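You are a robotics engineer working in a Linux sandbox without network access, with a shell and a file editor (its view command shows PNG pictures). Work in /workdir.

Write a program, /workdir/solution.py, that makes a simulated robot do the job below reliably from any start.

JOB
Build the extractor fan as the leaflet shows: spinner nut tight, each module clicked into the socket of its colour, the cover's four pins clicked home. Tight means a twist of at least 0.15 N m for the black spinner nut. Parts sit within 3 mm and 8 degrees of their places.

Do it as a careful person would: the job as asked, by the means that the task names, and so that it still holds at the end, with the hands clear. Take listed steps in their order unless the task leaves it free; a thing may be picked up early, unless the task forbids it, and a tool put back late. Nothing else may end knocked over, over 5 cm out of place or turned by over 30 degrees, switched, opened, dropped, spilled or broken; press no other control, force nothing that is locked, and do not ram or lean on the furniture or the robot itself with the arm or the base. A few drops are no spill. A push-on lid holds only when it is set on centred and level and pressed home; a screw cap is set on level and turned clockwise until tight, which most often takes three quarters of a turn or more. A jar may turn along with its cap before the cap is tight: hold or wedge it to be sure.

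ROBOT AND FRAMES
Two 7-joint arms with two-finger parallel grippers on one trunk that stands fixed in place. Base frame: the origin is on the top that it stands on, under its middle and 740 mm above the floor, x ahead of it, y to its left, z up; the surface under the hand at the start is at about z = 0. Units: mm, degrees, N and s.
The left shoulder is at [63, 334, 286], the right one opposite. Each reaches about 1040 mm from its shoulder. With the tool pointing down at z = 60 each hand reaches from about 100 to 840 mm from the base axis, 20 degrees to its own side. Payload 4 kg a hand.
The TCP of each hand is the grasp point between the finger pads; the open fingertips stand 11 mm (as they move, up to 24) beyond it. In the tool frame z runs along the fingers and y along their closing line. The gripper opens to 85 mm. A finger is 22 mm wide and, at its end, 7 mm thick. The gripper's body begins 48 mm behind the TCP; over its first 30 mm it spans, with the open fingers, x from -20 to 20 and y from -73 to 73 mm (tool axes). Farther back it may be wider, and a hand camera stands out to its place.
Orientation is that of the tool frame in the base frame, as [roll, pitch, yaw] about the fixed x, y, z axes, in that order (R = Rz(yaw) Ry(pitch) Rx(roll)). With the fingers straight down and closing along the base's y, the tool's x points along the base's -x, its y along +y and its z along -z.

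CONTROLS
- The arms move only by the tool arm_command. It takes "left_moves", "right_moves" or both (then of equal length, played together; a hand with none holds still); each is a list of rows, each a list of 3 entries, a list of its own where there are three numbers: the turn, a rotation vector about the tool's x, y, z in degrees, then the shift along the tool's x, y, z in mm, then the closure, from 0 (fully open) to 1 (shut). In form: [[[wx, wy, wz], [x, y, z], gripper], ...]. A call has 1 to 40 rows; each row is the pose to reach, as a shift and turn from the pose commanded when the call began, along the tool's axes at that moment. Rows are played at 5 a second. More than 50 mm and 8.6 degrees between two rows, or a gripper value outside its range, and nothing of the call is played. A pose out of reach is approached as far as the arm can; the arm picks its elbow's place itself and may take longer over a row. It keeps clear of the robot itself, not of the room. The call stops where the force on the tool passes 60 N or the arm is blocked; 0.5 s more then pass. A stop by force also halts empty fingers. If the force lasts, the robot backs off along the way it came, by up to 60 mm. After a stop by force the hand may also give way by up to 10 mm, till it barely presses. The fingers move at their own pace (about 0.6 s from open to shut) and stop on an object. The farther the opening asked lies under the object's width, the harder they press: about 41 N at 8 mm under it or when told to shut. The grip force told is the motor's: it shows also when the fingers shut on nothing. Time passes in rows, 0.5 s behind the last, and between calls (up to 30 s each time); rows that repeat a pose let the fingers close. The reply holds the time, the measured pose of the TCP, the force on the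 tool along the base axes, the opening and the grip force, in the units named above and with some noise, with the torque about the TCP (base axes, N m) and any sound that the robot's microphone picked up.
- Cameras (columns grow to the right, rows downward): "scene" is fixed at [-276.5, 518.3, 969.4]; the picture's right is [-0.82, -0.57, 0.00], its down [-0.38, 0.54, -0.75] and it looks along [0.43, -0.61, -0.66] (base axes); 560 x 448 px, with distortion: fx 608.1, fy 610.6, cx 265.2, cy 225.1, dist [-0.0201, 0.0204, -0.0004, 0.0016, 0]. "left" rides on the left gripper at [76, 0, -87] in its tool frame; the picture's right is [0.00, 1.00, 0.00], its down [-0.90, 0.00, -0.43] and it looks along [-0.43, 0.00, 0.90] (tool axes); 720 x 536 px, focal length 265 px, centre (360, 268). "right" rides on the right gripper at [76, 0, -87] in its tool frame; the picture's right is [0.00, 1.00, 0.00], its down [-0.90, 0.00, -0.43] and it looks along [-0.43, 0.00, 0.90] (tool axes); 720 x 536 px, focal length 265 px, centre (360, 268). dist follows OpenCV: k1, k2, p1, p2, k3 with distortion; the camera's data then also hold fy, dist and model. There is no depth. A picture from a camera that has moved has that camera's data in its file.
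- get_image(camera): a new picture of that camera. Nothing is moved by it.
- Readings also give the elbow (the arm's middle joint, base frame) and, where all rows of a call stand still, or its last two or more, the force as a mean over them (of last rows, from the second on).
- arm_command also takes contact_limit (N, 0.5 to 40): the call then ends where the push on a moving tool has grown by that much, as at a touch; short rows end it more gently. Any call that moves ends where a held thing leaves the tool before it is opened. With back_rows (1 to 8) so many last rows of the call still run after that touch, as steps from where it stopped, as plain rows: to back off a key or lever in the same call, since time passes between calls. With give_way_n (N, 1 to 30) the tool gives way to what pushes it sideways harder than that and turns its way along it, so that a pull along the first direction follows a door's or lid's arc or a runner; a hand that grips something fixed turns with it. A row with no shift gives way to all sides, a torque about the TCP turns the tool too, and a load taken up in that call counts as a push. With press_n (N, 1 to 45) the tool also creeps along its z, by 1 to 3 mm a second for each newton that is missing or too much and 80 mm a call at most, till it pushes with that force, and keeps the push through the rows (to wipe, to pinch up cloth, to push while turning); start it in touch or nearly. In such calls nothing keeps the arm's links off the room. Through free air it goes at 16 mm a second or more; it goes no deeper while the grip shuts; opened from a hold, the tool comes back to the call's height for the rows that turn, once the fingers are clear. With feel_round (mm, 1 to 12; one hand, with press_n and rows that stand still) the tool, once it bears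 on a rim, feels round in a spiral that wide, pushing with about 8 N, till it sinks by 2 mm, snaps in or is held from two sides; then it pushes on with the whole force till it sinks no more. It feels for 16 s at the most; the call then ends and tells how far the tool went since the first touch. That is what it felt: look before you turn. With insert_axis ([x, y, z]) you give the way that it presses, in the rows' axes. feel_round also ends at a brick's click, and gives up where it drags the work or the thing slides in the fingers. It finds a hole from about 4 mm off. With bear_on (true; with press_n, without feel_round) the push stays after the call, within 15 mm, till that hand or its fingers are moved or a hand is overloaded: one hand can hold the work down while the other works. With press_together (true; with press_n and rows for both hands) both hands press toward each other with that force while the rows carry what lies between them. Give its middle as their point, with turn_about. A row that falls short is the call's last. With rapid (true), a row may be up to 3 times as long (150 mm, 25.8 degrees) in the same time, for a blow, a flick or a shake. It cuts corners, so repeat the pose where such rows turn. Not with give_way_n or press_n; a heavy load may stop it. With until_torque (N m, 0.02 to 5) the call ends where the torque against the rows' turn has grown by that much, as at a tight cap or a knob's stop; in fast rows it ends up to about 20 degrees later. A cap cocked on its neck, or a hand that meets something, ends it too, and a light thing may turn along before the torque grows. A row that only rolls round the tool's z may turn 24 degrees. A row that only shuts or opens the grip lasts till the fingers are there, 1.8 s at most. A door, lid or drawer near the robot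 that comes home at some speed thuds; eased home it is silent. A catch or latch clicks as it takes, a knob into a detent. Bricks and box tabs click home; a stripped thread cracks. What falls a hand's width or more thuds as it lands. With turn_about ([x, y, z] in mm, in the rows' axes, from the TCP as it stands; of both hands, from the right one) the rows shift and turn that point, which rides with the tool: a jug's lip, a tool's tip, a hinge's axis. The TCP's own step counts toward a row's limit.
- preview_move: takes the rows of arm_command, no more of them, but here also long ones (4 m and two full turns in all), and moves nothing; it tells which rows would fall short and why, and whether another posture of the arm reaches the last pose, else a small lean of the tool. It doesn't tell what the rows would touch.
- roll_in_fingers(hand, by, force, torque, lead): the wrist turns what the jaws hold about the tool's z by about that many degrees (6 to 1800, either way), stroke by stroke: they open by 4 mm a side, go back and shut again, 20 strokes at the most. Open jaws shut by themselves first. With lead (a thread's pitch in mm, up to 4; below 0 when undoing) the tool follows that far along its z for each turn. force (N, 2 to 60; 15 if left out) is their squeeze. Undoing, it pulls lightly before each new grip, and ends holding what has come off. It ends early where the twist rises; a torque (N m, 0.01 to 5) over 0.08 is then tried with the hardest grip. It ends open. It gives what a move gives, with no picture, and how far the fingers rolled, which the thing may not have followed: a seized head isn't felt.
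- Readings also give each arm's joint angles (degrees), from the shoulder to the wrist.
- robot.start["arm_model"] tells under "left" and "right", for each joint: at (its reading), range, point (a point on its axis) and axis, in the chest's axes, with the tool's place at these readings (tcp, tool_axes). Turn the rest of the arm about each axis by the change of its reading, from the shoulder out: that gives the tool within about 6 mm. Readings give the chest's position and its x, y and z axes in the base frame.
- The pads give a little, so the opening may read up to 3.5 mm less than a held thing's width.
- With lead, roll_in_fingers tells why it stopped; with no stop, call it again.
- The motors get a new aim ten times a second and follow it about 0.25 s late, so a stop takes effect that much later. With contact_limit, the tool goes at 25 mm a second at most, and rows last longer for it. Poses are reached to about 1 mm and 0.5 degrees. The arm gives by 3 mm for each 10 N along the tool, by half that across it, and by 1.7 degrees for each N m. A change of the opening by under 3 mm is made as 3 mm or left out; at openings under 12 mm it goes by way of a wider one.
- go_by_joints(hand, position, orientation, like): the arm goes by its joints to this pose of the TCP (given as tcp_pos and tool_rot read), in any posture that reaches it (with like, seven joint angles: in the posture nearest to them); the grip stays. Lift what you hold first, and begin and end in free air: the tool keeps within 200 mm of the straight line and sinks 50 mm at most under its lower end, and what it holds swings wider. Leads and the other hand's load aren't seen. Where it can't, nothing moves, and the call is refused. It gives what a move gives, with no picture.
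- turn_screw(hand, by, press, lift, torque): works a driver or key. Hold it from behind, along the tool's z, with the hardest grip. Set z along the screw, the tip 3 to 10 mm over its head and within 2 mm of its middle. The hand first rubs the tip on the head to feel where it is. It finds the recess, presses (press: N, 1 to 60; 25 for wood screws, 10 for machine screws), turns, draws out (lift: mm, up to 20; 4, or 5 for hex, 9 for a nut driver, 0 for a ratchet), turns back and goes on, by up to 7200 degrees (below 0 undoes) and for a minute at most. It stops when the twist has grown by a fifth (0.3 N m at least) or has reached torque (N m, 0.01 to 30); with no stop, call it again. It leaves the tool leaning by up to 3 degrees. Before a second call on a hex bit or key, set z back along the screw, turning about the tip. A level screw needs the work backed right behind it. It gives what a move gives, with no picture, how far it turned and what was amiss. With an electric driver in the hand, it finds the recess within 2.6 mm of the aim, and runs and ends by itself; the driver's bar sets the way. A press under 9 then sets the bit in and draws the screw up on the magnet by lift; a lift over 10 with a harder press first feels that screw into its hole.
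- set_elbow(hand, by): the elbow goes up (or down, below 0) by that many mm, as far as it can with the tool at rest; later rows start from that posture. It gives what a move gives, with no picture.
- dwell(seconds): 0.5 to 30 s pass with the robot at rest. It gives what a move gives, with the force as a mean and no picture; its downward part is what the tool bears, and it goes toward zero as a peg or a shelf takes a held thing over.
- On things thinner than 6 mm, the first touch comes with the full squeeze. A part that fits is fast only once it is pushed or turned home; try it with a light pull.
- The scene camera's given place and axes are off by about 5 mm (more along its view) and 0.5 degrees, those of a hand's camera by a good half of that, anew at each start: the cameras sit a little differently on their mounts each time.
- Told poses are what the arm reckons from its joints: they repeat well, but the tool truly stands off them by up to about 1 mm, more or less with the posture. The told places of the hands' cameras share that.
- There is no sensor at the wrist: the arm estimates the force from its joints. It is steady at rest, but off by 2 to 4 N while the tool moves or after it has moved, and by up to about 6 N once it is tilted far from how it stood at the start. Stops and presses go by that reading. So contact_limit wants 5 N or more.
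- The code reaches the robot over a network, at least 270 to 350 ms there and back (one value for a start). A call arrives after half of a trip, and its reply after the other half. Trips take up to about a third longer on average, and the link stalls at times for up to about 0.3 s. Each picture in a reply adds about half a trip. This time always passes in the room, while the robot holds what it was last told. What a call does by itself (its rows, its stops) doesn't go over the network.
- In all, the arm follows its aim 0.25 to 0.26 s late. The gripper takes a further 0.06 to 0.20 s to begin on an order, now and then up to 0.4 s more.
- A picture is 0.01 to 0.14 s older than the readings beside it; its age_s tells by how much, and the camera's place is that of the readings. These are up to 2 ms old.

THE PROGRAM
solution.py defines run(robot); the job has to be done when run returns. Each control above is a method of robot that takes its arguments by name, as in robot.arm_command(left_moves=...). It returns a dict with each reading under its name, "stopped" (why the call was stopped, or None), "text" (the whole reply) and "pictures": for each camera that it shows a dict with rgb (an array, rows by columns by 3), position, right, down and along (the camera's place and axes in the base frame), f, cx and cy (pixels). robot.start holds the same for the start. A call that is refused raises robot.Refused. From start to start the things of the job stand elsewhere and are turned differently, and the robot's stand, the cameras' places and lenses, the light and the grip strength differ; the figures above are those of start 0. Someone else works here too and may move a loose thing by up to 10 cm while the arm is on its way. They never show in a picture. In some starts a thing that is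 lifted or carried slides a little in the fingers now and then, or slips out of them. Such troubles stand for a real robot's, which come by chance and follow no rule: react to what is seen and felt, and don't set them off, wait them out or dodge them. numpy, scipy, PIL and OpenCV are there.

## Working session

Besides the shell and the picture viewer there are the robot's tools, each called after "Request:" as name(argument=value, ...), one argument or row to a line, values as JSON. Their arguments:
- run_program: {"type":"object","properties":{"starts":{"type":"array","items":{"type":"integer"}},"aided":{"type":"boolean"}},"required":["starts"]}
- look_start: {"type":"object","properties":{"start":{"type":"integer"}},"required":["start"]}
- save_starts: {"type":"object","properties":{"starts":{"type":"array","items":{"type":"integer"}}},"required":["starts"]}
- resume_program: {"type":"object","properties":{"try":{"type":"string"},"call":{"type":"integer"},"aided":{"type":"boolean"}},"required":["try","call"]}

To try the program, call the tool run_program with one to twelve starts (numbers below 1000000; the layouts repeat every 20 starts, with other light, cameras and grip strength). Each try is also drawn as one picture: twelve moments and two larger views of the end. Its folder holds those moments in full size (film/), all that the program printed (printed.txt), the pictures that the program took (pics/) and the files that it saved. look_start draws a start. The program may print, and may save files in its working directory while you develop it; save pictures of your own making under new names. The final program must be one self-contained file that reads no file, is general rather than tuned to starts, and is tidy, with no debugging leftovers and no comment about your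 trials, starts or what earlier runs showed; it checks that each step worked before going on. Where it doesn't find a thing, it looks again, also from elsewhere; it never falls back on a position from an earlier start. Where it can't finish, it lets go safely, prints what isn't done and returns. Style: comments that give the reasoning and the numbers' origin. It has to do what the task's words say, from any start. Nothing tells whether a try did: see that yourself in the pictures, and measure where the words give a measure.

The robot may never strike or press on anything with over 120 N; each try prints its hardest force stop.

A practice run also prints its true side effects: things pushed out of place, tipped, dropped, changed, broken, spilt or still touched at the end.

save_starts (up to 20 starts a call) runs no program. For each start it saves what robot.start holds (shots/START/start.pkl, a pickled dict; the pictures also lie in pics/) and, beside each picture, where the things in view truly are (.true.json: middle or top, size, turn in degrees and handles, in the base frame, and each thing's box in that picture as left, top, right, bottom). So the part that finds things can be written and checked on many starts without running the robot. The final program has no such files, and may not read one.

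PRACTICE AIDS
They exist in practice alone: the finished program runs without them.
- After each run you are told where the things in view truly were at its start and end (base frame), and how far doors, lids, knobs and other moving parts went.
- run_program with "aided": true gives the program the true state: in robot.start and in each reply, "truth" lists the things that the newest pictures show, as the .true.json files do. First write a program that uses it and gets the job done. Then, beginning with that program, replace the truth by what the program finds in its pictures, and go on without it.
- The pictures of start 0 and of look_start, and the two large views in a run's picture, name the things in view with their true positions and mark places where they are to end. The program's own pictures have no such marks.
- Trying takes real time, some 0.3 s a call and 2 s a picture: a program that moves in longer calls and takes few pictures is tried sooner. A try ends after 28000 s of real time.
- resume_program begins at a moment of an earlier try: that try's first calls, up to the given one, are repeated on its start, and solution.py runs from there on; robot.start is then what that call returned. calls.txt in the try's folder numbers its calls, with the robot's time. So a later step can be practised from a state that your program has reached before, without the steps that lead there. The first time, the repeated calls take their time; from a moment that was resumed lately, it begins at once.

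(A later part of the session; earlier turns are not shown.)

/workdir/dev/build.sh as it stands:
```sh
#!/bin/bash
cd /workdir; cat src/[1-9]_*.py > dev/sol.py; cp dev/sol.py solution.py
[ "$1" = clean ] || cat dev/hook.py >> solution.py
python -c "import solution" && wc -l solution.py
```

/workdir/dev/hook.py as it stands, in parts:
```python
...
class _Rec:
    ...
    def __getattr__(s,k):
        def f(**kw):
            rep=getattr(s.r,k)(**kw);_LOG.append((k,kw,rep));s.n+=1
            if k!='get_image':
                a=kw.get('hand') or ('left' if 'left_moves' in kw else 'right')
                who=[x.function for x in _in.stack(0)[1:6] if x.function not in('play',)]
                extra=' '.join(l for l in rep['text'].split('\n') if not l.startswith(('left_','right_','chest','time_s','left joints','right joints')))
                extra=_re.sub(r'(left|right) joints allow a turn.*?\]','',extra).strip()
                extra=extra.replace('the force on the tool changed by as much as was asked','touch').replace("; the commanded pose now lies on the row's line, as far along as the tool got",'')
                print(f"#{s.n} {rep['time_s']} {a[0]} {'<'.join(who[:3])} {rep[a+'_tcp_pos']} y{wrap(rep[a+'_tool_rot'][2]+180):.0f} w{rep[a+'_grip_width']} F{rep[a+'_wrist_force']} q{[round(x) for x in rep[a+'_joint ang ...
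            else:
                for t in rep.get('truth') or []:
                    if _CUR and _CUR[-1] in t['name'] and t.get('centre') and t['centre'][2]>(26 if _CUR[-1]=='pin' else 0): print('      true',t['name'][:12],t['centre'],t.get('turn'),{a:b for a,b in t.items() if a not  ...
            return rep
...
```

```bash
cd /workdir && cat src/3_seeing.py
```

```text
# --------------------------------------------------------------------------------------- seeing
# Colours are compared as logarithms of red, green and blue, so that brightness drops out.

# Directions of the strong colours in the plane (log red/green, log green/blue).
HUES = {'red': (1, 0), 'brown': (0.92, 0.39), 'orange': (0.72, 0.69), 'green': (-0.64, 0.77),
        'teal': (-1, 0), 'blue': (-0.47, -0.88)}

# For each stuff, mixes of the log colours; at its outline at least one of them falls outward,
# whether the brown board, wood, white plastic or the impeller lies behind.
CUES = {'red': [(1, -1, 0)], 'orange': [(1, 0, -1)], 'green': [(-0.5, 1, -0.5)], 'blue': [(-1, 0, 1)],
        'teal': [(-1, 1, 0)], 'white': [(0.4, 0.4, 0.5)], 'steel': [(-1, 0, 1)],
        'black': [(-1.5, 0, 0.5), (-1, 0, 1), (0.7, -1, 0)], 'grey': [(-1.2, -0.3, 0.6), (-1, 0, 1)],
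        'hole': [(-0.7, -0.7, -0.7)], 'sheen': [(0.7, 0.7, 0.7)]}

# Pictures are searched as plan views of the table in front of the robot, in cells of 2 mm.
CELL, PLAN_CORNER, PLAN_SIZE = 2.0, np.array([60.0, -800.0]), (330, 700)
FINGER_ROW = 292        # the fingers fill a hand camera's picture from this row down


def to_cell(xy):
    return (np.asarray(xy)[..., :2] - PLAN_CORNER) / CELL


def to_place(cell):
    return np.asarray(cell) * CELL + PLAN_CORNER


def blur(plan, sigma):
    return cv2.GaussianBlur(np.float32(plan), (0, 0), sigma / CELL)


def peaks(plan, least, count):
    """The places of a plan's highest local peaks."""
    plan = np.float32(plan)
    rows, columns = np.nonzero((plan >= cv2.dilate(plan, np.ones((9, 9)))) & (plan > least))
    return [to_place((columns[k], rows[k])) for k in np.argsort(-plan[rows, columns])[:count]]


class View:
    """A hand camera's picture. hides lists what rides in front of it, as (shape, pose)."""

    def __init__(self, picture, mount, hides):
        self.rgb = np.asarray(picture['rgb'], np.float32)
        self.focal = picture['f']
        self.centre = np.array([picture['cx'], picture['cy']]) - 0.5
        told = frame(picture['position'])
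        told[:3, :3] = Rotation.from_matrix(
            np.transpose([picture['right'], picture['down'], picture['along']])).as_matrix()
        self.pose, self.hides = told @ mount, hides
        self.tint = np.zeros(3, np.float32)

    def pixels(self, points):
        seen = apply(inv(self.pose), points)
        return self.focal * seen[..., :2] / np.maximum(seen[..., 2:], 1e-3) + self.centre

    def sample(self, pixels):
        pixels = np.float32(pixels)
        return cv2.remap(self.rgb, pixels[..., 0], pixels[..., 1], cv2.INTER_LINEAR,
                         borderMode=cv2.BORDER_REPLICATE)

    def logs(self, rgb):
        return np.log(rgb + 12) - self.tint     # the 12 keeps the grain in black parts small

    def plan(self, level):
        """The log colours on a level plane, and which of its cells the picture shows."""
        grid = to_place(np.stack(np.meshgrid(*map(np.arange, PLAN_SIZE)), -1))
        pixels = self.pixels(np.dstack([grid, np.full(grid.shape[:2], level)]))
        shown = ((pixels > 0) & (pixels < (self.rgb.shape[1] - 1, FINGER_ROW))).all(-1)
        return self.logs(self.sample(np.clip(pixels, -1, 1e4))), shown

    def visible_outline(self, shape, pose, others):
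        """The shape's outline as far as it shows: points, outward normals, stuff, and its share."""
        eye = apply(inv(pose), self.pose[:3, 3])
        points, out, stuff = shape.outline(eye, 2 / self.focal)
        out = out * norm(points - eye, axis=1, keepdims=True) / self.focal    # one pixel long
        keep = np.isin(stuff, list(CUES)) & (shape.cast(eye, points - 0.6 * out)[1] == stuff)
        for beyond in (0.3, 1.5):
            way, behind = shape.cast(eye, points + beyond * out)
            keep &= np.isinf(way) | ((way > 0.97) & (behind != stuff))
        whole = max(keep.sum(), 1)
        points, out, stuff = apply(pose, points[keep]), out[keep] @ pose[:3, :3].T, stuff[keep]
        pixels = self.pixels(points)
        keep = ((pixels > 4) & (pixels < np.subtract(self.rgb.shape[1::-1], 5))).all(1)
        for (other, where), side in product([*others, *self.hides], (-2, 2)):
            back = inv(where)
            keep &= other.cast(apply(back, self.pose[:3, 3]), apply(back, points + side * out))[0] > 0.99
        return points[keep], out[keep], stuff[keep], keep.sum() / whole

    def shows_colour(self, shape, pose, others, colour):
        """Whether a shape has its own colour just inside its outline."""
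        points, out, stuff, _ = self.visible_outline(shape, pose, others)
        inside = (points - 2 * out)[stuff == colour]
        return len(inside) > 0 and np.median(likeness(self.logs(self.sample(self.pixels(inside)[None])), colour)) > 0.14

    def edges(self, points, out, stuff, reach):
        """Searches across an outline, reach pixels each way, for the edge in the picture.

        Gives the edge's offset in pixels, whether it is a clear one, and how the outline moves
        across itself in pixels for each mm that its point moves.
        """
        pixels = self.pixels(points)
        ray = points - self.pose[:3, 3]
        along = self.pixels(points + 0.01 * np.cross(ray, out)) - pixels
        along /= norm(along, axis=1, keepdims=True)
        across = along[:, ::-1] * (1, -1)
        across *= np.sign(((self.pixels(points + out) - pixels) * across).sum(1, keepdims=True))
        steps = np.arange(-reach - 2, reach + 2.01, 0.5)
        line = pixels[:, None] + steps[:, None] * across[:, None]
        profile = sum(self.sample(line + k * along[:, None]) for k in (-1, 0, 1)) / 3
        cue = np.einsum('psc,pkc->psk', self.logs(profile), [(CUES[name] * 3)[:3] for name in stuff])
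        fall = (cue[:, 2:-6] - cue[:, 6:-2]).max(2)
        best = (fall * (1 - 0.4 * (steps[4:-4] / reach) ** 2)).argmax(1)
        each = np.arange(len(points))
        # A blurred edge lies where the two colours beside it mix half and half.
        window = profile[each[:, None], best[:, None] + np.arange(9)]
        window -= window[:, -2:].mean(1, keepdims=True)
        step = window[:, :2].mean(1)
        inside = np.einsum('psc,pc->ps', window, step) / np.maximum((step ** 2).sum(1), 1)[:, None]
        offset = steps[best + 4] + 0.5 * (np.clip(inside, 0, 1).sum(1) - 4.5)
        slope = np.column_stack([across * self.focal, -(across * (pixels - self.centre)).sum(1)])
        slope = slope @ self.pose[:3, :3].T / (ray @ self.pose[:3, 2])[:, None]
        return offset, fall[each, best] > 0.08, slope


def likeness(logs, colour):
    """How strongly log colours lean toward a named colour; 0 for other colours."""
    warm, yellow = logs[..., 0] - logs[..., 1], logs[..., 1] - logs[..., 2]
    if colour not in HUES:      # black and grey have less colour than the board, which has 0.22
        return np.maximum(0.3 - np.hypot(warm, yellow), 0)
    a, b = HUES[colour]
    return np.maximum(a * warm + b * yellow - 1.2 * abs(a * yellow - b * warm), 0)


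@dataclass
class Match:
    pose: np.ndarray
    support: float      # the share of the visible outline that lies on edges, in the worst view
    shown: float        # the share of the outline that is visible, in the best view
    mount: np.ndarray   # the correction to the camera's mount, if one was asked for


def fit(shape, pose, views, leeway, reaches=(6, 4, 2.5, 2), others=(), axes=None, mount=0):
    """Moves a shape until its outline lies on the pictures' edges (robust Gauss-Newton).

    leeway is how far the pose may be off: three shifts and three turns, along axes (a pose; else
    the shape's own). mount is the same for the camera's mount. others may hide the shape.
    """
    def levers(points, slope, about):
        turning = np.radians(np.cross(points - about[:3, 3], slope))
        return np.hstack([slope @ about[:3, :3], turning @ about[:3, :3]])

    # The 13th unknown is the third of a pixel by which blur and glare swell or shrink an outline.
    stiffness = np.maximum(np.r_[leeway, np.ones(6) * mount, 0.3], 1e-4) ** -2.0
    pivot = np.eye(4) if axes is None else inv(pose) @ axes
    moved, correction = np.zeros(13), np.eye(4)
    for reach in reaches:
        found, shown = [], 0
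        for number, view in enumerate(views):
            points, out, stuff, share = view.visible_outline(shape, pose, others)
            if len(points) >= 10:
                offsets, clear, slope = view.edges(points, out, stuff, reach)
                ones = np.ones(len(points))
                rows = np.c_[levers(points, slope, pose @ pivot), -levers(points, slope, view.pose), ones]
                # Neighbouring points err alike, so a view counts as 80 points at the most.
                found.append((rows, offsets, clear * min(1, 80 / len(points)), stuff, number * ones))
                shown = max(shown, share)
        if not found:
            return Match(pose, 0, 0, correction)
        rows, offsets, trust, stuff, source = map(np.concatenate, zip(*found))
        step = np.zeros(13)
        for scale in np.geomspace(reach / 2, 0.4, 8):
            weighted = rows.T * (trust / (1 + ((offsets - rows @ step) / scale) ** 2))
            step = np.linalg.solve(weighted @ rows + np.diag(stiffness), weighted @ offsets - stiffness * moved)
        moved[:12] += step[:12]
        pose = pose @ pivot @ frame(step[:3], step[3:6]) @ inv(pivot)
        shift = frame(step[6:9], step[9:12])
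        correction = correction @ shift
        for view in views:
            view.pose = view.pose @ shift
    agrees = (trust > 0) & (abs(offsets - rows @ step) < 1)
    counts = agrees | (stuff != 'sheen')    # a sheen depends on the light and may be missing
    support = min(agrees[source == k].sum() / max(counts[source == k].sum(), 1) for k in set(source))
    return Match(pose, support, shown, correction)


def spot_pattern(marks, least, level):
    """The pose at which each of several plans answers at its own offset; marks are (plan, offset)."""
    pose = None
    for yaw in range(0, 360, 4):
        score = np.inf
        for plan, at in marks:
            x, y, _ = apply(frame(turn=(0, 0, yaw)), (*at, 0)) / CELL
            score = np.minimum(score, np.roll(plan, (-round(y), -round(x)), (0, 1)))
        if score.max() > least:
            least, pose = score.max(), frame((*peaks(score, 0, 1)[0], level), (0, 0, yaw))
    return pose


def spot_housing(view, level):
    """A rough pose of the housing, from its four coloured sockets."""
    logs, shown = view.plan(level + SOCKET_HEIGHT / 2)
    marks = []
    for colour, at in SOCKETS.items():
        # The top-hat keeps the sockets' thin walls and drops wide patches such as the board.
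        walls = cv2.morphologyEx(blur(likeness(logs, colour), 1.5), cv2.MORPH_TOPHAT, np.ones((7, 7)))
        marks.append((blur(walls * shown, 9), at))
    return spot_pattern(marks, 0.004, level)


def spot_cover(view, level):
    """A rough pose of the cover, from its four holes; the louvres run along its y."""
    logs, shown = view.plan(level + COVER_TOP)
    bright = blur(logs.mean(2), 1)
    ring = cv2.circle(np.zeros((9, 9), np.uint8), (4, 4), 4, 1)
    spots = blur(cv2.dilate((cv2.erode(bright, ring) - bright) * shown, np.ones((3, 3))), 2)
    pose = spot_pattern([(spots, at) for at in POSTS], 0.1, level)
    if pose is None:
        return None
    lines = np.array([[(x, y, COVER_TOP) for x in range(-40, 41)] for y in (-30, 30)])
    return max((pose, spun(pose, 90)),
               key=lambda way: view.sample(view.pixels(apply(way, lines))).std(1).sum())


def spot_board(views, level):
    """The four corners of the brown work board."""
    brown = 0
    for view in views:
        logs, shown = view.plan(level)
        brown = np.maximum(brown, blur(likeness(logs, 'brown') * shown, 4))
    _, labels, sizes, _ = cv2.connectedComponentsWithStats(np.uint8(brown > 0.11))
    if len(sizes) < 2:
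        return None
    cells = np.argwhere(labels == 1 + sizes[1:, cv2.CC_STAT_AREA].argmax())[:, ::-1]
    return to_place(cv2.boxPoints(cv2.minAreaRect(np.float32(cells))))


def spot_part(view, part, level, region):
    """Rough poses at which the part may stand on a level, within a region of the plan."""
    if part.shape is COVER:
        return [pose for pose in [spot_cover(view, level)] if pose is not None]
    radius, height = part.patch
    logs, shown = view.plan(level + height)
    # The board has a likeness of 0.1 to several colours. With the cap, a top paled by glare counts fully.
    like = blur(ramp(likeness(logs, part.colour), 0.12, 0.3) * shown, 0.7 * radius)
    (yy, xy), (_, xx) = map(np.gradient, np.gradient(like))
    # The lesser curvature is high on a patch, but not along an edge or a line.
    patches = (-(xx + yy) / 2 - np.hypot((xx - yy) / 2, xy)) * (0.7 * radius / CELL) ** 2
    turns = np.arange(0, part.period, 30 if part.period > 60 else 20) if part.period else [0]
    return [frame((*at, level), (0, 0, yaw)) for at in peaks(blur(patches.clip(0) * region, radius / 2), 0.02, 8) for yaw in turns]
```

```bash
cd /workdir && cat src/4_hand.py
```

```text
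# ---------------------------------------------------------------------------------------- hands

CAMERA = np.array([76, 0, -87])     # in the tool's frame
WRIST = 309.5                       # from the TCP back to the wrist's centre (from arm_model)
REACH = (260, 715)                  # from shoulder to wrist, with the elbow 4 degrees off its stops


def tip_length(width):
    """How far the fingertips stand beyond the TCP: they swing on links 57 mm long."""
    return np.sqrt(57.15 ** 2 - (width / 2 - 6.5) ** 2) - 33.4


def tool_pose(at, yaw, lean=0):
    """Fingers down, the camera opposite to the yaw's bearing; a lean lowers the camera."""
    return frame(at, (0, 0, yaw)) @ frame(turn=(0, 180 - lean, 0))


def finger_corners(width):
    """The convex pieces of both fingers in the tool's frame: pad, back and inner link."""
    face, tip = width / 2, tip_length(width)
    pieces = [[(11, face, tip), (11, face + 8, tip), (11, face, tip - 38), (11, face + 8, tip - 38)],
              [(8, face + 8, tip - 6), (8, face + 14, tip - 10), (15, face + 8, -48), (15, face + 31, -40)],
              [(20, face, tip - 40), (20, face + 16, tip - 40), (20, 0, -55), (20, 30, -55)]]
    return [np.array([(i * x, side * y, z) for x, y, z in piece for i in (-1, 1)])
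            for piece in pieces for side in (-1, 1)]


def hand_points(width):
    """Points on the fingers and on the underside of the hand camera, in the tool's frame."""
    return np.vstack([*finger_corners(width), list(product((65, 100), (-45, 0, 45), (-70,)))])


class Hand:
    """One arm with its gripper and camera."""

    def __init__(self, robot, side):
        self.robot, self.side = robot, side
        model = robot.start['arm_model'][side]
        self.shoulder = np.add(robot.start['chest position'], (*model['point'][0][:2], 0))
        self.outward = np.sign(self.shoulder[1])
        # +1 if the last joint's reading grows with the tool's yaw
        self.sense = -np.sign(np.dot(model['axis'][6], model['tool_axes'][2]))
        self.mount, self.tint = np.eye(4), None
        self.closure = 0.0
        self.load = self.held = None    # the part in the fingers, and its pose in the tool's frame
        self.heard = ''
        self.read(robot.start)

    def read(self, reply, aim=None):
        """Takes in a reply; aim is the pose that the call commanded, if that is known."""
        self.pose = frame(reply[f'{self.side}_tcp_pos'])
        self.pose[:3, :3] = Rotation.from_euler('xyz', reply[f'{self.side}_tool_rot'], degrees=True).as_matrix()
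        # Rows count from the commanded pose, round which the true one scatters by 0.3 mm. So a known
        # aim is only drawn a little toward the reading, unless a touch has set the two apart.
        miss = np.eye(4) if aim is None else inv(self.pose) @ aim
        keep = 0.7 if norm(miss[:3, 3]) < 1.5 else 0
        self.aim = self.pose @ frame(keep * miss[:3, 3], keep * turn_of(miss))
        self.width = reply[f'{self.side}_grip_width']
        self.joints = reply[f'{self.side}_joint angles']
        self.heard += reply.get('heard') or ''
        return reply['stopped']

    def bearing(self, point):
        return bearing(point[:2] - self.shoulder[:2])

    def strain(self, pose):
        """How awkward a pose is for this arm; infinite if it can't take it."""
        wrist = apply(pose, (0, 0, -WRIST))
        # The last joint is at its middle with the camera turned away from the shoulder.
        twist = abs(wrap(yaw_of(pose) - self.bearing(wrist) - 180))
        from_other_arm = norm(wrist[:2] - self.shoulder[:2] * (1, -1))
        if twist > 135 or from_other_arm < 150 or not REACH[0] < norm(wrist - self.shoulder) < REACH[1]:
            return np.inf
        return (twist / 90) ** 2

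    def play(self, poses, **options):
        """Plays poses as rows, 20 a call so that none turns by half a circle. Tells why it stopped."""
        for first in range(0, len(poses), 20):
            batch = poses[first:first + 20]
            steps = [inv(self.aim) @ pose for pose in batch]
            rows = [[turn_of(step).tolist(), step[:3, 3].tolist(), self.closure] for step in steps]
            stopped = self.read(self.robot.arm_command(**{f'{self.side}_moves': rows}, **options), batch[-1])
            if self.load and self.width < min(self.load.widths) - 5:
                lost, self.load = self.load, None
                lost.pose = self.pose @ self.held
                raise Setback(f'the {lost.name} slipped out of the fingers')
            if stopped:
                return stopped
        return None

    def move(self, *goals, pace=40):
        """Goes through free air to the goals in straight lines, pace mm a row."""
        poses, here, joint = [], self.aim, self.joints[6]
        for goal in goals:
            # Turn the way round that keeps the last joint within its range.
            swing = wrap(self.bearing(goal[:3, 3]) - self.bearing(here[:3, 3]))
            turn = min(wrap(yaw_of(goal) - yaw_of(here)) + np.array([0, -360, 360]),
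                       key=lambda angle: abs(joint + self.sense * (angle - swing)))
            joint += self.sense * (turn - swing)
            rest = turn_of(inv(here) @ frame(turn=(0, 0, -turn)) @ goal)
            shift = goal[:3, 3] - here[:3, 3]
            count = int(max(norm(shift) / pace, (abs(turn) + norm(rest)) / 8)) + 1
            for share in np.arange(1, count + 1) / count:
                poses.append(frame(turn=(0, 0, share * turn)) @ here @ frame(turn=share * rest))
                poses[-1][:3, 3] = here[:3, 3] + share * shift
            here = goal
        stopped = self.play(poses + [here])
        if stopped or norm(self.pose[:3, 3] - here[:3, 3]) > 8:
            raise Setback(f'the {self.side} hand did not arrive ({stopped or "out of reach"})')

    def raise_elbow(self):
        """Left alone, the elbow drifts sideways from move to move until the shoulder meets its stops."""
        if abs(self.joints[2]) > 25:
            self.read(self.robot.set_elbow(hand=self.side, by=200), self.aim)

    def rise(self, height, pace=10):
        self.move(raised(self.aim, height), pace=pace)

    def lower(self, depth, force, pace=2):
        """Goes straight down until the push has grown by force. Tells whether it did."""
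        count = int(abs(depth) / pace) + 1
        return bool(self.play([raised(self.aim, -depth * (k + 1) / count) for k in range(count)],
                              contact_limit=force))

    def open_to(self, width):
        self.load = None
        self.closure = float(np.clip(1 - width / 85, 0, 1))
        self.play([self.aim] * 2)

    def roll(self, by, **options):
        """Screws what lies between the jaws. They end open."""
        self.load = None
        stopped = self.read(self.robot.roll_in_fingers(hand=self.side, by=by, force=15, lead=THREAD_PITCH,
                                                       **options))
        self.closure = 1 - self.width / 85
        return stopped

    def look(self):
        fingers = Shape([('plain', corners) for corners in finger_corners(self.width)])
        view = View(self.robot.get_image(camera=self.side)['pictures'][self.side], self.mount,
                    [(fingers, self.pose)])
        if self.tint is None:
            # The first picture is a wide one; its brighter parts are the grey table and white things.
            logs = view.logs(view.rgb[:FINGER_ROW].reshape(-1, 3))
            logs = logs[logs.max(1) < np.log(260)]
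            bright = logs[logs.mean(1) > np.median(logs.mean(1))]
            self.tint = np.median(bright - bright.mean(1, keepdims=True), axis=0)
        view.tint = self.tint
        return view
```

```bash
cd /workdir && cat src/5_job.py
```

```text
# -------------------------------------------------------------------------------------- the job

GOOD = 0.6      # a thing counts as seen when this share of its outline lies on edges
TOUCH = 7       # N: the lightest push that stands out from the arm's own reading error
ATTEMPTS = 6


class Job:
    def __init__(self, robot):
        self.hands = [Hand(robot, 'left'), Hand(robot, 'right')]
        self.parts = kit()
        self.motor, self.impeller, self.nut, *_, self.cover = self.parts[:-len(POSTS)]
        self.housing = self.board = None    # the housing's pose; the board's corners
        self.level = 9.0                    # the board's top; measured once the housing is found

    # ---- what stands where

    def things(self, but=None):
        """All that is known to stand about, as (shape, pose)."""
        things = [(HOUSING, self.housing)] if self.housing is not None else []
        for part in self.parts:
            carrier = next((hand for hand in self.hands if hand.load is part), None)
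            if part is but:
                continue
            if carrier:
                things.append((part.shape, carrier.pose @ carrier.held))
            elif part.seat is not None:
                things.append((part.shape, self.housing @ part.seat))
            elif part.pose is not None:
                things.append((part.shape, part.pose))
        return things

    def off_board(self, points):
        """How far each point lies outside the board's outline (below 0 inside)."""
        sides = ConvexHull(self.board).equations
        return (points[..., :2] @ sides[:, :2].T + sides[:, 2]).max(-1)

    def room(self, pose, width, but=None):
        """The gap that a hand has to all around it when it comes down to a pose."""
        points = apply(pose, hand_points(width))
        # Things beside the board aren't looked at; they are taken to rise as steeply as the leaflet.
        gaps = [((points[:, 2] - self.level) / 2 + 20 - self.off_board(points)).min()]
        points = np.vstack([points + (0, 0, up) for up in (0, 20, 40)])
        gaps += [shape.gap(apply(inv(where), points)) for shape, where in self.things(but)
                 if norm(where[:2, 3] - pose[:2, 3]) < 250]
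        return min(gaps)

    def place(self, part):
        """Where a part belongs. The shaft stands where the part before sits, within its play."""
        below = {self.impeller: self.motor, self.nut: self.impeller}.get(part)
        at = apply(below.seat, (0, 0, below.height))[:2] if below else part.home[:2]
        return self.housing @ frame((*at, part.home[2]))

    # ---- getting about

    def make_way(self, hand, point):
        """Takes a hand off to its own side of a point; the robot doesn't keep the two hands apart."""
        if hand.outward * (hand.pose[1, 3] - point[1]) < 330:
            y = np.clip(point[1] + hand.outward * 410, hand.shoulder[1] - 500, hand.shoulder[1] + 500)
            at = np.array([390, y, 280])
            self.travel(hand, tool_pose(at, hand.bearing(at) + 180), alone=False)

    def other(self, hand):
        return self.hands[hand is self.hands[0]]

    def travel(self, hand, goal, alone=True):
        """Takes a hand up, over everything and down to a goal; the other makes way first."""
        if alone:
            self.make_way(self.other(hand), goal[:3, 3])
        clear = self.level + PLATE_HEIGHT + BUILT_HEIGHT + 34 + (hand.load.grip if hand.load else 0)
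        up, over = (raised(pose, max(0, clear - pose[2, 3])) for pose in (hand.pose, goal))
        if norm(goal[:2, 3] - hand.pose[:2, 3]) < 6 and norm(turn_of(inv(hand.pose) @ goal)) < 6:
            hand.move(goal, pace=25)
        else:
            hand.raise_elbow()
            hand.move(up, over, goal, pace=25 if hand.load else 45)

    def viewpoint(self, hand, target, distance, around=180, lean=0):
        """A pose from which the camera has the target well above the fingers, or None."""
        ray = np.array([-np.sin(np.radians(9)), 0, np.cos(np.radians(9))])
        for extra in (0, 10, 20, -10, 30, -20):
            pose = tool_pose(target, hand.bearing(target) + around, lean + extra) @ frame(-distance * ray - CAMERA)
            if hand.strain(pose) < np.inf and (self.board is None or self.room(pose, 60) > 0):
                return pose
        return None

    def look_at(self, target, distance, hand=None, around=180, lean=0):
        """A view of a point, by the given hand or else the one that gets there best."""
        target = np.asarray(target, float)
        hands = [hand] if hand else sorted(self.hands, key=lambda h: norm(h.pose[:2, 3] - target[:2]))
        for turn, hand in product((0, -60, 60), hands):
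            pose = self.viewpoint(hand, target, distance, around + turn, lean)
            if pose is not None:
                self.travel(hand, pose)
                return hand.look()
        raise Setback(f'no hand can look at {target.round()}')

    # ---- finding things

    def track(self, *views):
        """Updates the housing's pose, for it slides a little whenever it is worked on."""
        covered = self.cover.seat is not None
        shape, within = (COVER, self.cover.seat) if covered else (HOUSING, np.eye(4))
        others = [thing for thing in self.things() if thing[0] not in (shape, HOUSING)]
        match = fit(shape, self.housing @ within, views, (5, 5, 1, 0, 0, 4), (10, 6, 3, 2), others)
        if match.support < GOOD:
            raise Setback('the housing is not where it was')
        self.housing = match.pose @ inv(within)

    def find_housing(self):
        """Searches the table in front of both arms."""
        for around, y in product((180, 110), (-200, 100, -450)):
            view = self.look_at((300, y, 0), 400, around=around)
            guess = spot_housing(view, self.level + PLATE_HEIGHT)
            if guess is not None:
                match = fit(HOUSING, guess, [view], (8, 8, 4, 0, 0, 5), (8, 5, 3, 2))
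                if match.support > GOOD:
                    self.housing = match.pose
                    return
        raise Setback('the housing was not found')

    def calibrate(self, hand):
        """Finds how the camera sits on its mount: seen from all sides, the housing must agree."""
        views = [self.look_at(self.housing[:3, 3], 200, hand, around, lean)
                 for around, lean in ((265, 0), (180, 25), (95, 0))]
        match = fit(HOUSING, self.housing, views, (8, 8, 5, 0, 0, 4), (10, 6, 4, 3, 2, 2),
                    mount=(3, 3, 5, 0.4, 0.4, 0.4))
        if match.support < GOOD:
            raise Setback(f'the {hand.side} camera could not be calibrated')
        hand.mount, self.housing = hand.mount @ match.mount, match.pose
        self.level = self.housing[2, 3] - PLATE_HEIGHT

    def recognise(self, view, part):
        """The part's pose if a view shows it standing on the board, or None."""
        shape, level = (PIN_IN_RACK, self.level + 2) if part.shape is PIN else (part.shape, self.level)
        cells = to_place(np.stack(np.meshgrid(*map(np.arange, PLAN_SIZE)), -1))
        others = self.things(but=part)
        best, found = GOOD + 0.1, None
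        for guess in spot_part(view, part, level, self.off_board(cells) < 10):
            middle = apply(guess, [(0, 0, part.patch[1])])
            if any(other.gap(apply(inv(where), middle)) < 3 for other, where in others):
                continue
            near = [thing for thing in others if norm(thing[1][:2, 3] - guess[:2, 3]) < 200]
            match = fit(shape, guess, [view], (6, 6, 1, 0, 0, 15), (8, 6, 4, 2.5, 2), near)
            if match.shown > 0.6 and match.support > best and view.shows_colour(shape, match.pose, near, part.colour):
                best, found = match.support, match.pose
        return found

    def survey(self):
        """Finds the housing and the board, calibrates both cameras and notes where the parts are."""
        self.find_housing()
        views = []
        for hand in self.hands:
            self.calibrate(hand)
            views.append(self.look_at(self.housing[:3, 3] + (0, hand.outward * 190, 0), 300, hand))
        self.board = spot_board(views, self.level)
        if self.board is None:
            raise Setback('the board was not found')
        for view, part in product(views, self.parts):
            if part.pose is None:
                part.pose = self.recognise(view, part)

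    def search(self, part):
        """Looks over the whole board for a part, stretch by stretch and from several sides."""
        middle = self.board.mean(0)
        length = max(np.diff(self.board[:3], axis=0), key=norm)
        for around, share in product((180, 100, 260), (-0.3, 0, 0.3)):
            part.pose = self.recognise(self.look_at((*(middle + share * length), self.level), 300, around=around),
                                       part)
            if part.pose is not None:
                return
        raise Setback(f'the {part.name} was not found')

    # ---- taking a part

    def ways_in(self, hand, part, held):
        """The tool poses that put a held part in its place. It keeps its turn as far as it can."""
        place = self.place(part)
        if part.period:
            off = yaw_of(part.pose) - yaw_of(place)
            return [spun(place, off - wrap(off, part.period)) @ inv(held)]
        return [spun(place, yaw) @ inv(held) for yaw in range(0, 360, 15)]

    def best_grip(self, part):
        """The hand, tool pose and width by which a part is best taken and brought to its place."""
        turns = range(0, 360, 15 if len(part.widths) == 1 else 90)
        best = (np.inf, None)
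        for lean, hand, turn in product((0, 10, 20, -10, 30, -20), self.hands, turns):
            width = part.widths[turn // 90 % len(part.widths)]
            # A leaning finger dips with one corner; the part then sits nearer to that corner.
            aside = 4 * np.sign(lean)
            point = apply(part.pose, (0, 0, part.grip + 7 * abs(np.sin(np.radians(lean)))))
            pose = tool_pose(point, yaw_of(part.pose) + turn, lean) @ frame((-aside, 0, -tip_length(width)))
            cost = abs(lean) / 3 + hand.strain(pose)
            if cost < best[0]:
                cost += min(map(hand.strain, self.ways_in(hand, part, inv(pose) @ part.pose)))
            if cost < best[0]:
                cost += max(0, 8 - self.room(pose, width + 16, but=part)) ** 2 / 4
            if cost < best[0]:
                best = (cost, (hand, pose, width))
        if best[1] is None:
            raise Setback(f'the {part.name} is out of reach')
        return best[1]

    def sight(self, part):
        """Looks at a part from close above, by the hand that is to take it. It may have been moved."""
        for _ in range(4):
            if part.pose is None:
                self.search(part)
            expected, hand = part.pose, self.best_grip(part)[0]
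            view = self.look_at(apply(expected, (0, 0, part.height)), 215, hand)
            part.pose = self.recognise(view, part)
            if part.pose is not None and norm(part.pose[:3, 3] - expected[:3, 3]) < 50:
                return view
        raise Setback(f'the {part.name} was not seen from close by')

    def take(self, part):
        """Grips a part and lifts it. Gives the hand that holds it."""
        first = self.sight(part)
        hand, grip, width = self.best_grip(part)
        self.make_way(self.other(hand), self.housing[:3, 3])
        within = inv(part.pose) @ grip
        hover = part.height - part.grip + 15
        hand.closure = 1 - (width + 16) / 85
        self.travel(hand, raised(grip, hover))
        views, others = [first, hand.look()], self.things(but=part)
        shape = PIN_IN_RACK if part.shape is PIN else part.shape
        match = fit(shape, part.pose, views, (3, 3, 1, 0, 0, 5), others=others)
        if match.support < GOOD:
            raise Setback(f'the {part.name} has been moved')
        part.pose = fit(shape, match.pose, views[1:], (1, 1, 0, 0, 0, 2), (3, 2), others).pose
        grip = part.pose @ within
        hand.move(raised(grip, hover - 8), pace=6)
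        hand.lower(hand.pose[2, 3] - grip[2, 3], TOUCH, pace=4)
        if hand.pose[2, 3] > grip[2, 3] + 3:
            raise Setback(f'the fingers met something over the {part.name}')
        hand.open_to(0)
        if abs(hand.width - width) > 3.5:
            raise Setback(f'the fingers closed on {hand.width:.0f} mm, not on the {part.name}')
        hand.load, hand.held = part, inv(hand.pose) @ part.pose
        hand.held[1, 3] = 0     # the jaws have centred it
        hand.rise(22, pace=6)
        return hand

    # ---- setting it in

    def check_load(self, hand, view):
        """Measures how the part lies in the fingers now: it may have slid or swung between the pads."""
        part = hand.load
        pads = hand.pose @ frame((0, 0, tip_length(hand.width) - 4))
        twist = 5 if len(part.widths) == 1 else 1
        guess = hand.pose @ hand.held
        steady = fit(part.shape, guess, [view], (0.7, 0.5, 0.4, 0, 0, twist), (3, 2), axes=pads)
        slid = fit(part.shape, guess, [view], (3, 0.5, 3, 0.5, 5, twist), (14, 9, 6, 4, 2.5, 2), axes=pads)
        match = slid if slid.support > steady.support + 0.12 else steady
        if match.support > GOOD:    # else, as with the black nut in shade, touch has to tell
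            hand.held = inv(hand.pose) @ match.pose

    def set_in(self, hand, part):
        """Carries the held part to its place and lowers it until it rests there."""
        def goal(height):
            return raised(self.ways_in(hand, part, hand.held)[way], height)

        def height():
            return (inv(self.place(part)) @ hand.pose @ hand.held)[2, 3]

        costs = [hand.strain(pose) + max(0, 8 - self.room(raised(pose, part.loose), hand.width + 16, part))
                 for pose in self.ways_in(hand, part, hand.held)]
        way = np.argmin(costs)
        self.travel(hand, goal(part.entry + 14))
        for aside in [(0, 0), (0, 0), (1, 0), (-1, 0), (0, 1), (0, -1)]:
            for over in (6, 3):
                view = hand.look()
                self.check_load(hand, view)
                if part is not self.cover:      # the cover hides the housing; that was measured just before
                    self.track(view)
                hand.move(goal(part.entry + over) @ frame((*aside, 0)), pace=6)
            hand.lower(height() - part.loose + 5, TOUCH)
            if part.loose + 2 < height() < (part.entry + part.loose) / 2:
                hand.lower(height() - part.loose + 10, 15)      # it is deep in its guide, but sticks
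            if height() < part.loose + 2.5:
                return
            hand.rise(part.entry + 6 - height(), pace=6)
        raise Setback(f'the {part.name} does not go in')

    def let_go(self, hand):
        part = hand.load
        part.pose = hand.pose @ hand.held
        hand.open_to(hand.width + 16)
        hand.rise(part.height - part.grip + 22)

    def inspect(self, hand, part):
        """Measures from two viewpoints how a part sits; gives its pose relative to its place."""
        views = [hand.look(), self.look_at(apply(self.place(part), (0, 0, part.height)), 190, hand, lean=15)]
        if part is not self.cover:
            self.track(*views)
        others = [] if part is self.cover else self.things(but=part)
        match = fit(part.shape, part.pose, views, (2, 2, 3, 2, 2, 8), others=others)
        if match.support < GOOD - 0.1:
            raise Setback(f'the {part.name} is not seen in its place')
        part.pose = match.pose
        return inv(self.place(part)) @ part.pose

    def accept(self, hand, part, height=0.0):
        """Counts a part as fitted if it sits well within the 3 mm and 8 degrees asked for."""
        off = self.inspect(hand, part)
        miss = norm(off[:3, 3] - (0, 0, height))
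        turn = max(tilt_of(off), abs(wrap(yaw_of(off), part.period)) if part.period else 0)
        if miss > 2.3 or turn > 6:
            raise Setback(f'the {part.name} sits {miss:.1f} mm and {turn:.0f} degrees off')
        part.seat = inv(self.housing) @ part.pose

    def press(self, part):
        """Presses a part from above with shut fingertips, harder each time, until it has clicked."""
        def goal(yaw, lean):
            # Pressed a little toward the middle, the housing can't tip off its blocks.
            top = apply(self.housing, (*np.multiply(part.home[:2], 0.98), part.home[2] + part.height))
            return tool_pose(top, yaw, lean) @ frame((0, 0, -tip_length(0)))

        hand, *posture = min(product(self.hands, yaw_of(self.housing) + np.arange(0, 360, 90), (0, 5)),
                             key=lambda way: way[0].strain(goal(*way[1:])) + way[2])
        hand.closure, hand.heard = 1.0, ''
        self.travel(hand, raised(goal(*posture), part.loose + 15))
        self.track(hand.look())
        hand.move(raised(goal(*posture), part.loose + 4), pace=6)
        for force in (22, 31, 40):
            # The arm gives by up to 0.6 mm for each newton.
            hand.lower(hand.pose[2, 3] - goal(*posture)[2, 3] + 0.7 * force, force)
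            if 'snap' in hand.heard:
                break
        else:
            hand.play([hand.aim] * 10, press_n=45)
        part.clicked |= 'snap' in hand.heard
        part.pose = self.place(part)
        hand.rise(25)
        return hand

    # ---- the nut

    def hold_housing(self, hand):
        """Grips a post from outside, leaning far over to leave the shaft to the other hand."""
        def grip(post):
            inward = bearing(self.housing[:3, :3] @ (*np.negative(post), 0))
            return tool_pose(apply(self.housing, (*post, 24)), inward, 38) @ frame((0, 0, -12))

        post = min(POSTS, key=lambda at: abs(wrap(yaw_of(grip(at)) + 90 * hand.outward)))
        hand.closure = 1 - 36 / 85
        self.travel(hand, grip(post) @ frame((0, 0, -60)), alone=False)
        self.track(hand.look())
        hand.move(grip(post) @ frame((0, 0, -20)), pace=10)
        hand.move(grip(post), pace=6)
        hand.open_to(0)
        if abs(hand.width - 15) > 3.5:
            raise Setback('the post was not caught')

    def tighten(self, hand):
        """Runs the nut down, then turns it tight while the other hand holds the housing."""
        nut, holder = self.nut, self.other(hand)
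        hand.roll(1750)     # 6.1 of its 7 mm: the loose housing would turn along with a tight nut
        nut.pose = raised(self.place(nut), 1.3)
        hand.open_to(44)
        hand.rise(45)
        if self.inspect(hand, nut)[2, 3] > 3.5:
            raise Setback('the nut did not take the thread')

        def grip():
            # The strokes run from this yaw 70 degrees on, with the camera away from the holding hand.
            top = apply(self.place(nut), (0, 0, nut.grip + 1 + tip_length(26)))
            return tool_pose(top, 145 - 90 * holder.outward)

        self.travel(hand, raised(grip(), 70))
        self.hold_housing(holder)
        self.track(hand.look())
        hand.move(raised(grip(), 20), pace=10)
        tight = 0
        for _ in range(16):
            hand.move(grip(), pace=6)
            tight = tight + 1 if hand.roll(70, torque=0.4) else 0
            if tight == 2:
                break
        hand.open_to(44)
        hand.rise(45)
        holder.open_to(36)
        holder.move(holder.pose @ frame((0, 0, -60)), pace=10)
        self.make_way(holder, self.housing[:3, 3])
        if not tight:
            raise Setback('the nut did not come tight')

    # ---- the whole

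    def fit_part(self, part):
        if part is self.cover:
            self.sight(part)
            self.track(self.look_at(self.housing[:3, 3], 200, self.best_grip(part)[0]))
        hand = self.take(part)
        self.set_in(hand, part)
        if part is self.nut:
            self.tighten(hand)
        elif part.loose:
            hand.heard = ''
            hand.lower(part.loose + 8, 15)
            part.clicked = 'snap' in hand.heard
            self.let_go(hand)
            if not part.clicked:
                hand = self.press(part)
        else:
            self.let_go(hand)
        self.accept(hand, part)
        if part is self.cover:      # from here on its holes stand for the posts
            seat = spun(frame(part.home), yaw_of(part.seat) - wrap(yaw_of(part.seat), 180))
            self.housing, part.seat = part.pose @ inv(seat), seat

    def put_back(self, hand):
        """Sets a held part down where it was taken from."""
        part = hand.load
        self.travel(hand, raised(part.pose @ inv(hand.held), 25))
        hand.lower(30, TOUCH)
        self.let_go(hand)

    def recover(self):
        """Frees both hands after a setback."""
        for hand in self.hands:
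            if hand.load:
                hand.rise(45)
                self.put_back(hand)

    def build(self):
        self.survey()
        for part in self.parts:
            for attempt in range(ATTEMPTS):
                try:
                    self.fit_part(part)
                    break
                except Setback as setback:
                    print(f'{part.name}: {setback}')
                    self.recover()
                    if 'slipped' not in str(setback) and 'moved' not in str(setback):
                        return
                    part.pose = raised(part.pose, self.level - part.pose[2, 3])
            print(f'{part.name}: fitted')


def run(robot):
    job = Job(robot)
    job.build()
    for hand in job.hands:
        job.make_way(hand, job.housing[:3, 3])
```

```bash
cd /workdir && sed -i "s/t\['centre'\],t.get('turn'),{a:b for a,b in t.items() if a not in('name','centre','turn','size','box')} or ''/t['centre'],'yaw',t.get('yaw'),'tilt',t.get('tilt')/" dev/hook.py && grep -n "true" dev/hook.py && dev/build.sh && cat dev/pr.sh dev/off.py && ls runs/019_start22 && tail -5 runs/019_start22/printed.txt
```

```text
20:                    if _CUR and _CUR[-1] in t['name'] and t.get('centre') and t['centre'][2]>(26 if _CUR[-1]=='pin' else 0): print('      true',t['name'][:12],t['centre'],'yaw',t.get('yaw'),'tilt',t.get('tilt'))
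1116 solution.py
#!/bin/bash
# pr.sh run start [from-call [lines]]
f=/workdir/runs/$(printf %03d $1)_start$2/printed.txt
awk -v n=${3:-0} '/^#/{k=substr($1,2)+0} k>=n' $f | sed 's/ q\[[^]]*\]//; s/move<travel<//; s/<fit_part//; s/stopped in row [0-9]* ([a-z]* hand): //' | cut -c1-${W:-150} | head -${4:-200}
"""offline helpers"""
import sys,glob,json,pickle,os
sys.path.insert(0,'/workdir/dev')
import numpy as np,cv2
import sol
from sol import *
from common import save,grid,crop
def rundir(run,st='*'): return glob.glob(f'/workdir/runs/{run:03d}_start{st}')[0]
def pics(run,st='*'):
    out=[]
    for f in sorted(glob.glob(rundir(run,st)+'/pics/*.png'),key=lambda f:int(os.path.basename(f).split('_')[0])):
        if os.path.basename(f).startswith('000'): continue
        p=json.load(open(f[:-4]+'.json'));p['rgb']=cv2.imread(f)[...,::-1].copy();p['side']=f[:-4].split('_')[-1];out.append(p)
    return out
CAM=frame(CAMERA);a=np.arcsin(0.43);CAM[:3,:3]=np.transpose([[0,1,0],[-np.cos(a),0,-np.sin(a)],[-np.sin(a),0,np.cos(a)]])
def mkview(p,mount=np.eye(4),width=85):
    v=View(p,np.eye(4),[]);tool=v.pose@inv(CAM);v.tool=tool
    v.hides=[(Shape([('plain',c) for c in finger_corners(width)]),tool)];v.pose=v.pose@mount
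    return v
def draw(v,things,k=4,box=None,others=(),reach=2):
    pts=np.vstack([v.pixels(apply(w,s.corners)) for s,w in things])
    if box is None:
        box=[*np.maximum(pts.min(0)-15,0).astype(int),*np.minimum(pts.max(0)+15,(720,536)).astype(int)]
    im=crop(np.uint8(v.rgb),box,k).copy()
    for s,w in things:
        P,o,st,sh=v.visible_outline(s,w,others)
        if len(P)==0: continue
        off,ok,_=v.edges(P,o,st,reach)
        for q,f,c in zip((v.pixels(P)-box[:2]+0.5)*k-0.5,off,ok):
            cv2.circle(im,tuple(np.round(q).astype(int).tolist()),1,(0,255,0) if c and abs(f)<1 else (255,0,255) if c else (255,255,0),-1)
    return im
def show(m): return f"sup {m.support:.2f} shown {m.shown:.2f} at {m.pose[:3,3].round(1)} yaw {yaw_of(m.pose):.1f} tilt {tilt_of(m.pose):.1f} mount {m.mount[:3,3].round(1)} {turn_of(m.mount).round(2)}"
def cost_of(shape,groups,leeway=(2,2,0,0,0,2)):
    tot=[]
    for pose,views,oth in groups:
        m=fit(shape,pose,views,leeway,(3,2),oth)
        for v in views:
            p,o,s,_=v.visible_outline(shape,m.pose,oth)
            if len(p)<10: continue
            off,ok,_=v.edges(p,o,s,2.5)
            tot.append(np.where(ok,np.log1p((off/0.6)**2),2).mean())
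    return np.mean(tot)
def descend(make,x,groups,steps=(1,0.5,0.25),leeway=(2,2,0,0,0,2),free=None):
    x=dict(x);best=cost_of(make(**x),groups,leeway);print('start',round(best,3))
    for st in steps:
        for _ in range(3):
            ch=False
            for k in free or x:
                for d in (st,-st):
                    while True:
                        y={**x,k:x[k]+d};c=cost_of(make(**y),groups,leeway)
                        if c<best-1e-3: best,x,ch=c,y,True
                        else: break
            if not ch: break
        print(st,round(best,3),x)
    return x
def log(run,start=None):
    d=glob.glob(f'/workdir/runs/{run:03d}_start{start if start is not None else "*"}')[0]
    L=pickle.load(open(d+'/x_log.pkl','rb'))
    fs=[f for f in sorted(glob.glob(d+'/pics/*.png'),key=lambda f:int(os.path.basename(f).split('_')[0])) if not os.path.basename(f).startswith('000')]
    k=0
    for m,kw,rep in L[1:]:
        for c,p in rep['pictures'].items():
            assert fs[k].endswith(c+'.png'),(fs[k],c)
            p['file']=fs[k];k+=1
    return L
def pic(L,n):
    (c,p),=L[n][2]['pictures'].items()
    return {**p,'rgb':cv2.imread(p['file'])[...,::-1].copy(),'side':c}
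def view_at(L,n,mount=np.eye(4),tint=None):
    p=pic(L,n);c=p['side']
    rep=next(r for _,_,r in L[n::-1] if c+'_tcp_pos' in r)
    v=mkview(p,mount,rep[c+'_grip_width'])
    if tint is not None: v.tint=tint
    return v
class Done(BaseException): pass
class Replay:
    replay=True
    class Refused(Exception): pass
    def __init__(s,L,stop=None): s.L=L;s.n=0;s.start=L[0][2];s.stop=stop or len(L)-1
    def __getattr__(s,k):
        def f(**kw):
            s.n+=1
            if s.n>s.stop: raise Done()
            m,kw0,rep=s.L[s.n]
            if m!=k: print('DIVERGED at',s.n,m,k);raise Done()
            if rep['pictures']: p=pic(s.L,s.n);rep={**rep,'pictures':{p['side']:p}}
            return rep
        return f
def job_at(L,stop=None):
    j=Job(Replay(L,stop))
    try: j.build()
    except Done: pass
    except Setback as e: print('setback',e)
    return j

def tint_of(v):
    logs=np.log(v.rgb[:FINGER_ROW].reshape(-1,3)+12);logs=logs[logs.max(1)<np.log(260)]
    b=logs[logs.mean(1)>np.median(logs.mean(1))];return np.median(b-b.mean(1,keepdims=True),axis=0)
TRUE={'motor':(415,-10,9),'impeller':(227,60,9),'nut':(415,-90,9),'blue module':(195,-28,9),'green module':(195,-84,9),'orange module':(245,-28,9),'red module':(245,-84,9),'cover':(331,-420,9),'pin 1':(201,-355,11),'pin 2':(201,-400,11),'pin 3':(201,-445,11),'pin 4':(201,-490,11)}
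def shots():
    for s in sorted(map(int,os.listdir('/workdir/shots'))):
        st=pickle.load(open(f'/workdir/shots/{s}/start.pkl','rb'))
        for c in ('left','right'):
            v=mkview(st['pictures'][c]);v.tint=tint_of(v);v.name=f'{s}{c[0]}';yield v
def inview(v,p,m=10):
    u=v.pixels(np.array(p,float));return m<u[0]<720-m and m<u[1]<FINGER_ROW-m
calls.txt
film
film.png
printed.txt
solution.py
go 74.8 [389.9, -618.4, 281.6] [-180.0, 0.1, -18.9] [-10, 22, 45, 89, -16, 75, 38] [220.1, -367.0, 672.9] None chest axes: [[1.0, 0.0, 0.0], [0.0, 1.0, 0.0], [0.0, 0.0, 1.0]]
joints 79.3 [389.7, -617.6, 282.0] [179.9, 0.1, -18.9] [-51, 20, -14, 88, 5, 73, 18] [144.0, -443.9, 681.8] None chest axes: [[1.0, 0.0, 0.0], [0.0, 1.0, 0.0], [0.0, 0.0, 1.0]]
go 82.7 [239.6, -174.9, 200.1] [179.9, 0.0, -18.8] [-14, 1, -54, 128, 1, 51, -59] [56.9, -337.1, 707.1] None chest axes: [[1.0, 0.0, 0.0], [0.0, 1.0, 0.0], [0.0, 0.0, 1.0]]
go 85.6 [238.4, -390.2, 261.5] [179.9, 0.1, -18.9] [-22, -14, -2, 127, -1, 67, 1] [-35.0, -297.0, 694.0] None chest axes: [[1.0, 0.0, 0.0], [0.0, 1.0, 0.0], [0.0, 0.0, 1.0]]
joints 88.1 [238.1, -390.2, 261.1] [179.9, 0.1, -18.9] [-39, -14, -15, 127, -4, 67, 7] [-24.0, -269.1, 693.9] None chest axes: [[1.0, 0.0, 0.0], [0.0, 1.0, 0.0], [0.0, 0.0, 1.0]]
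```

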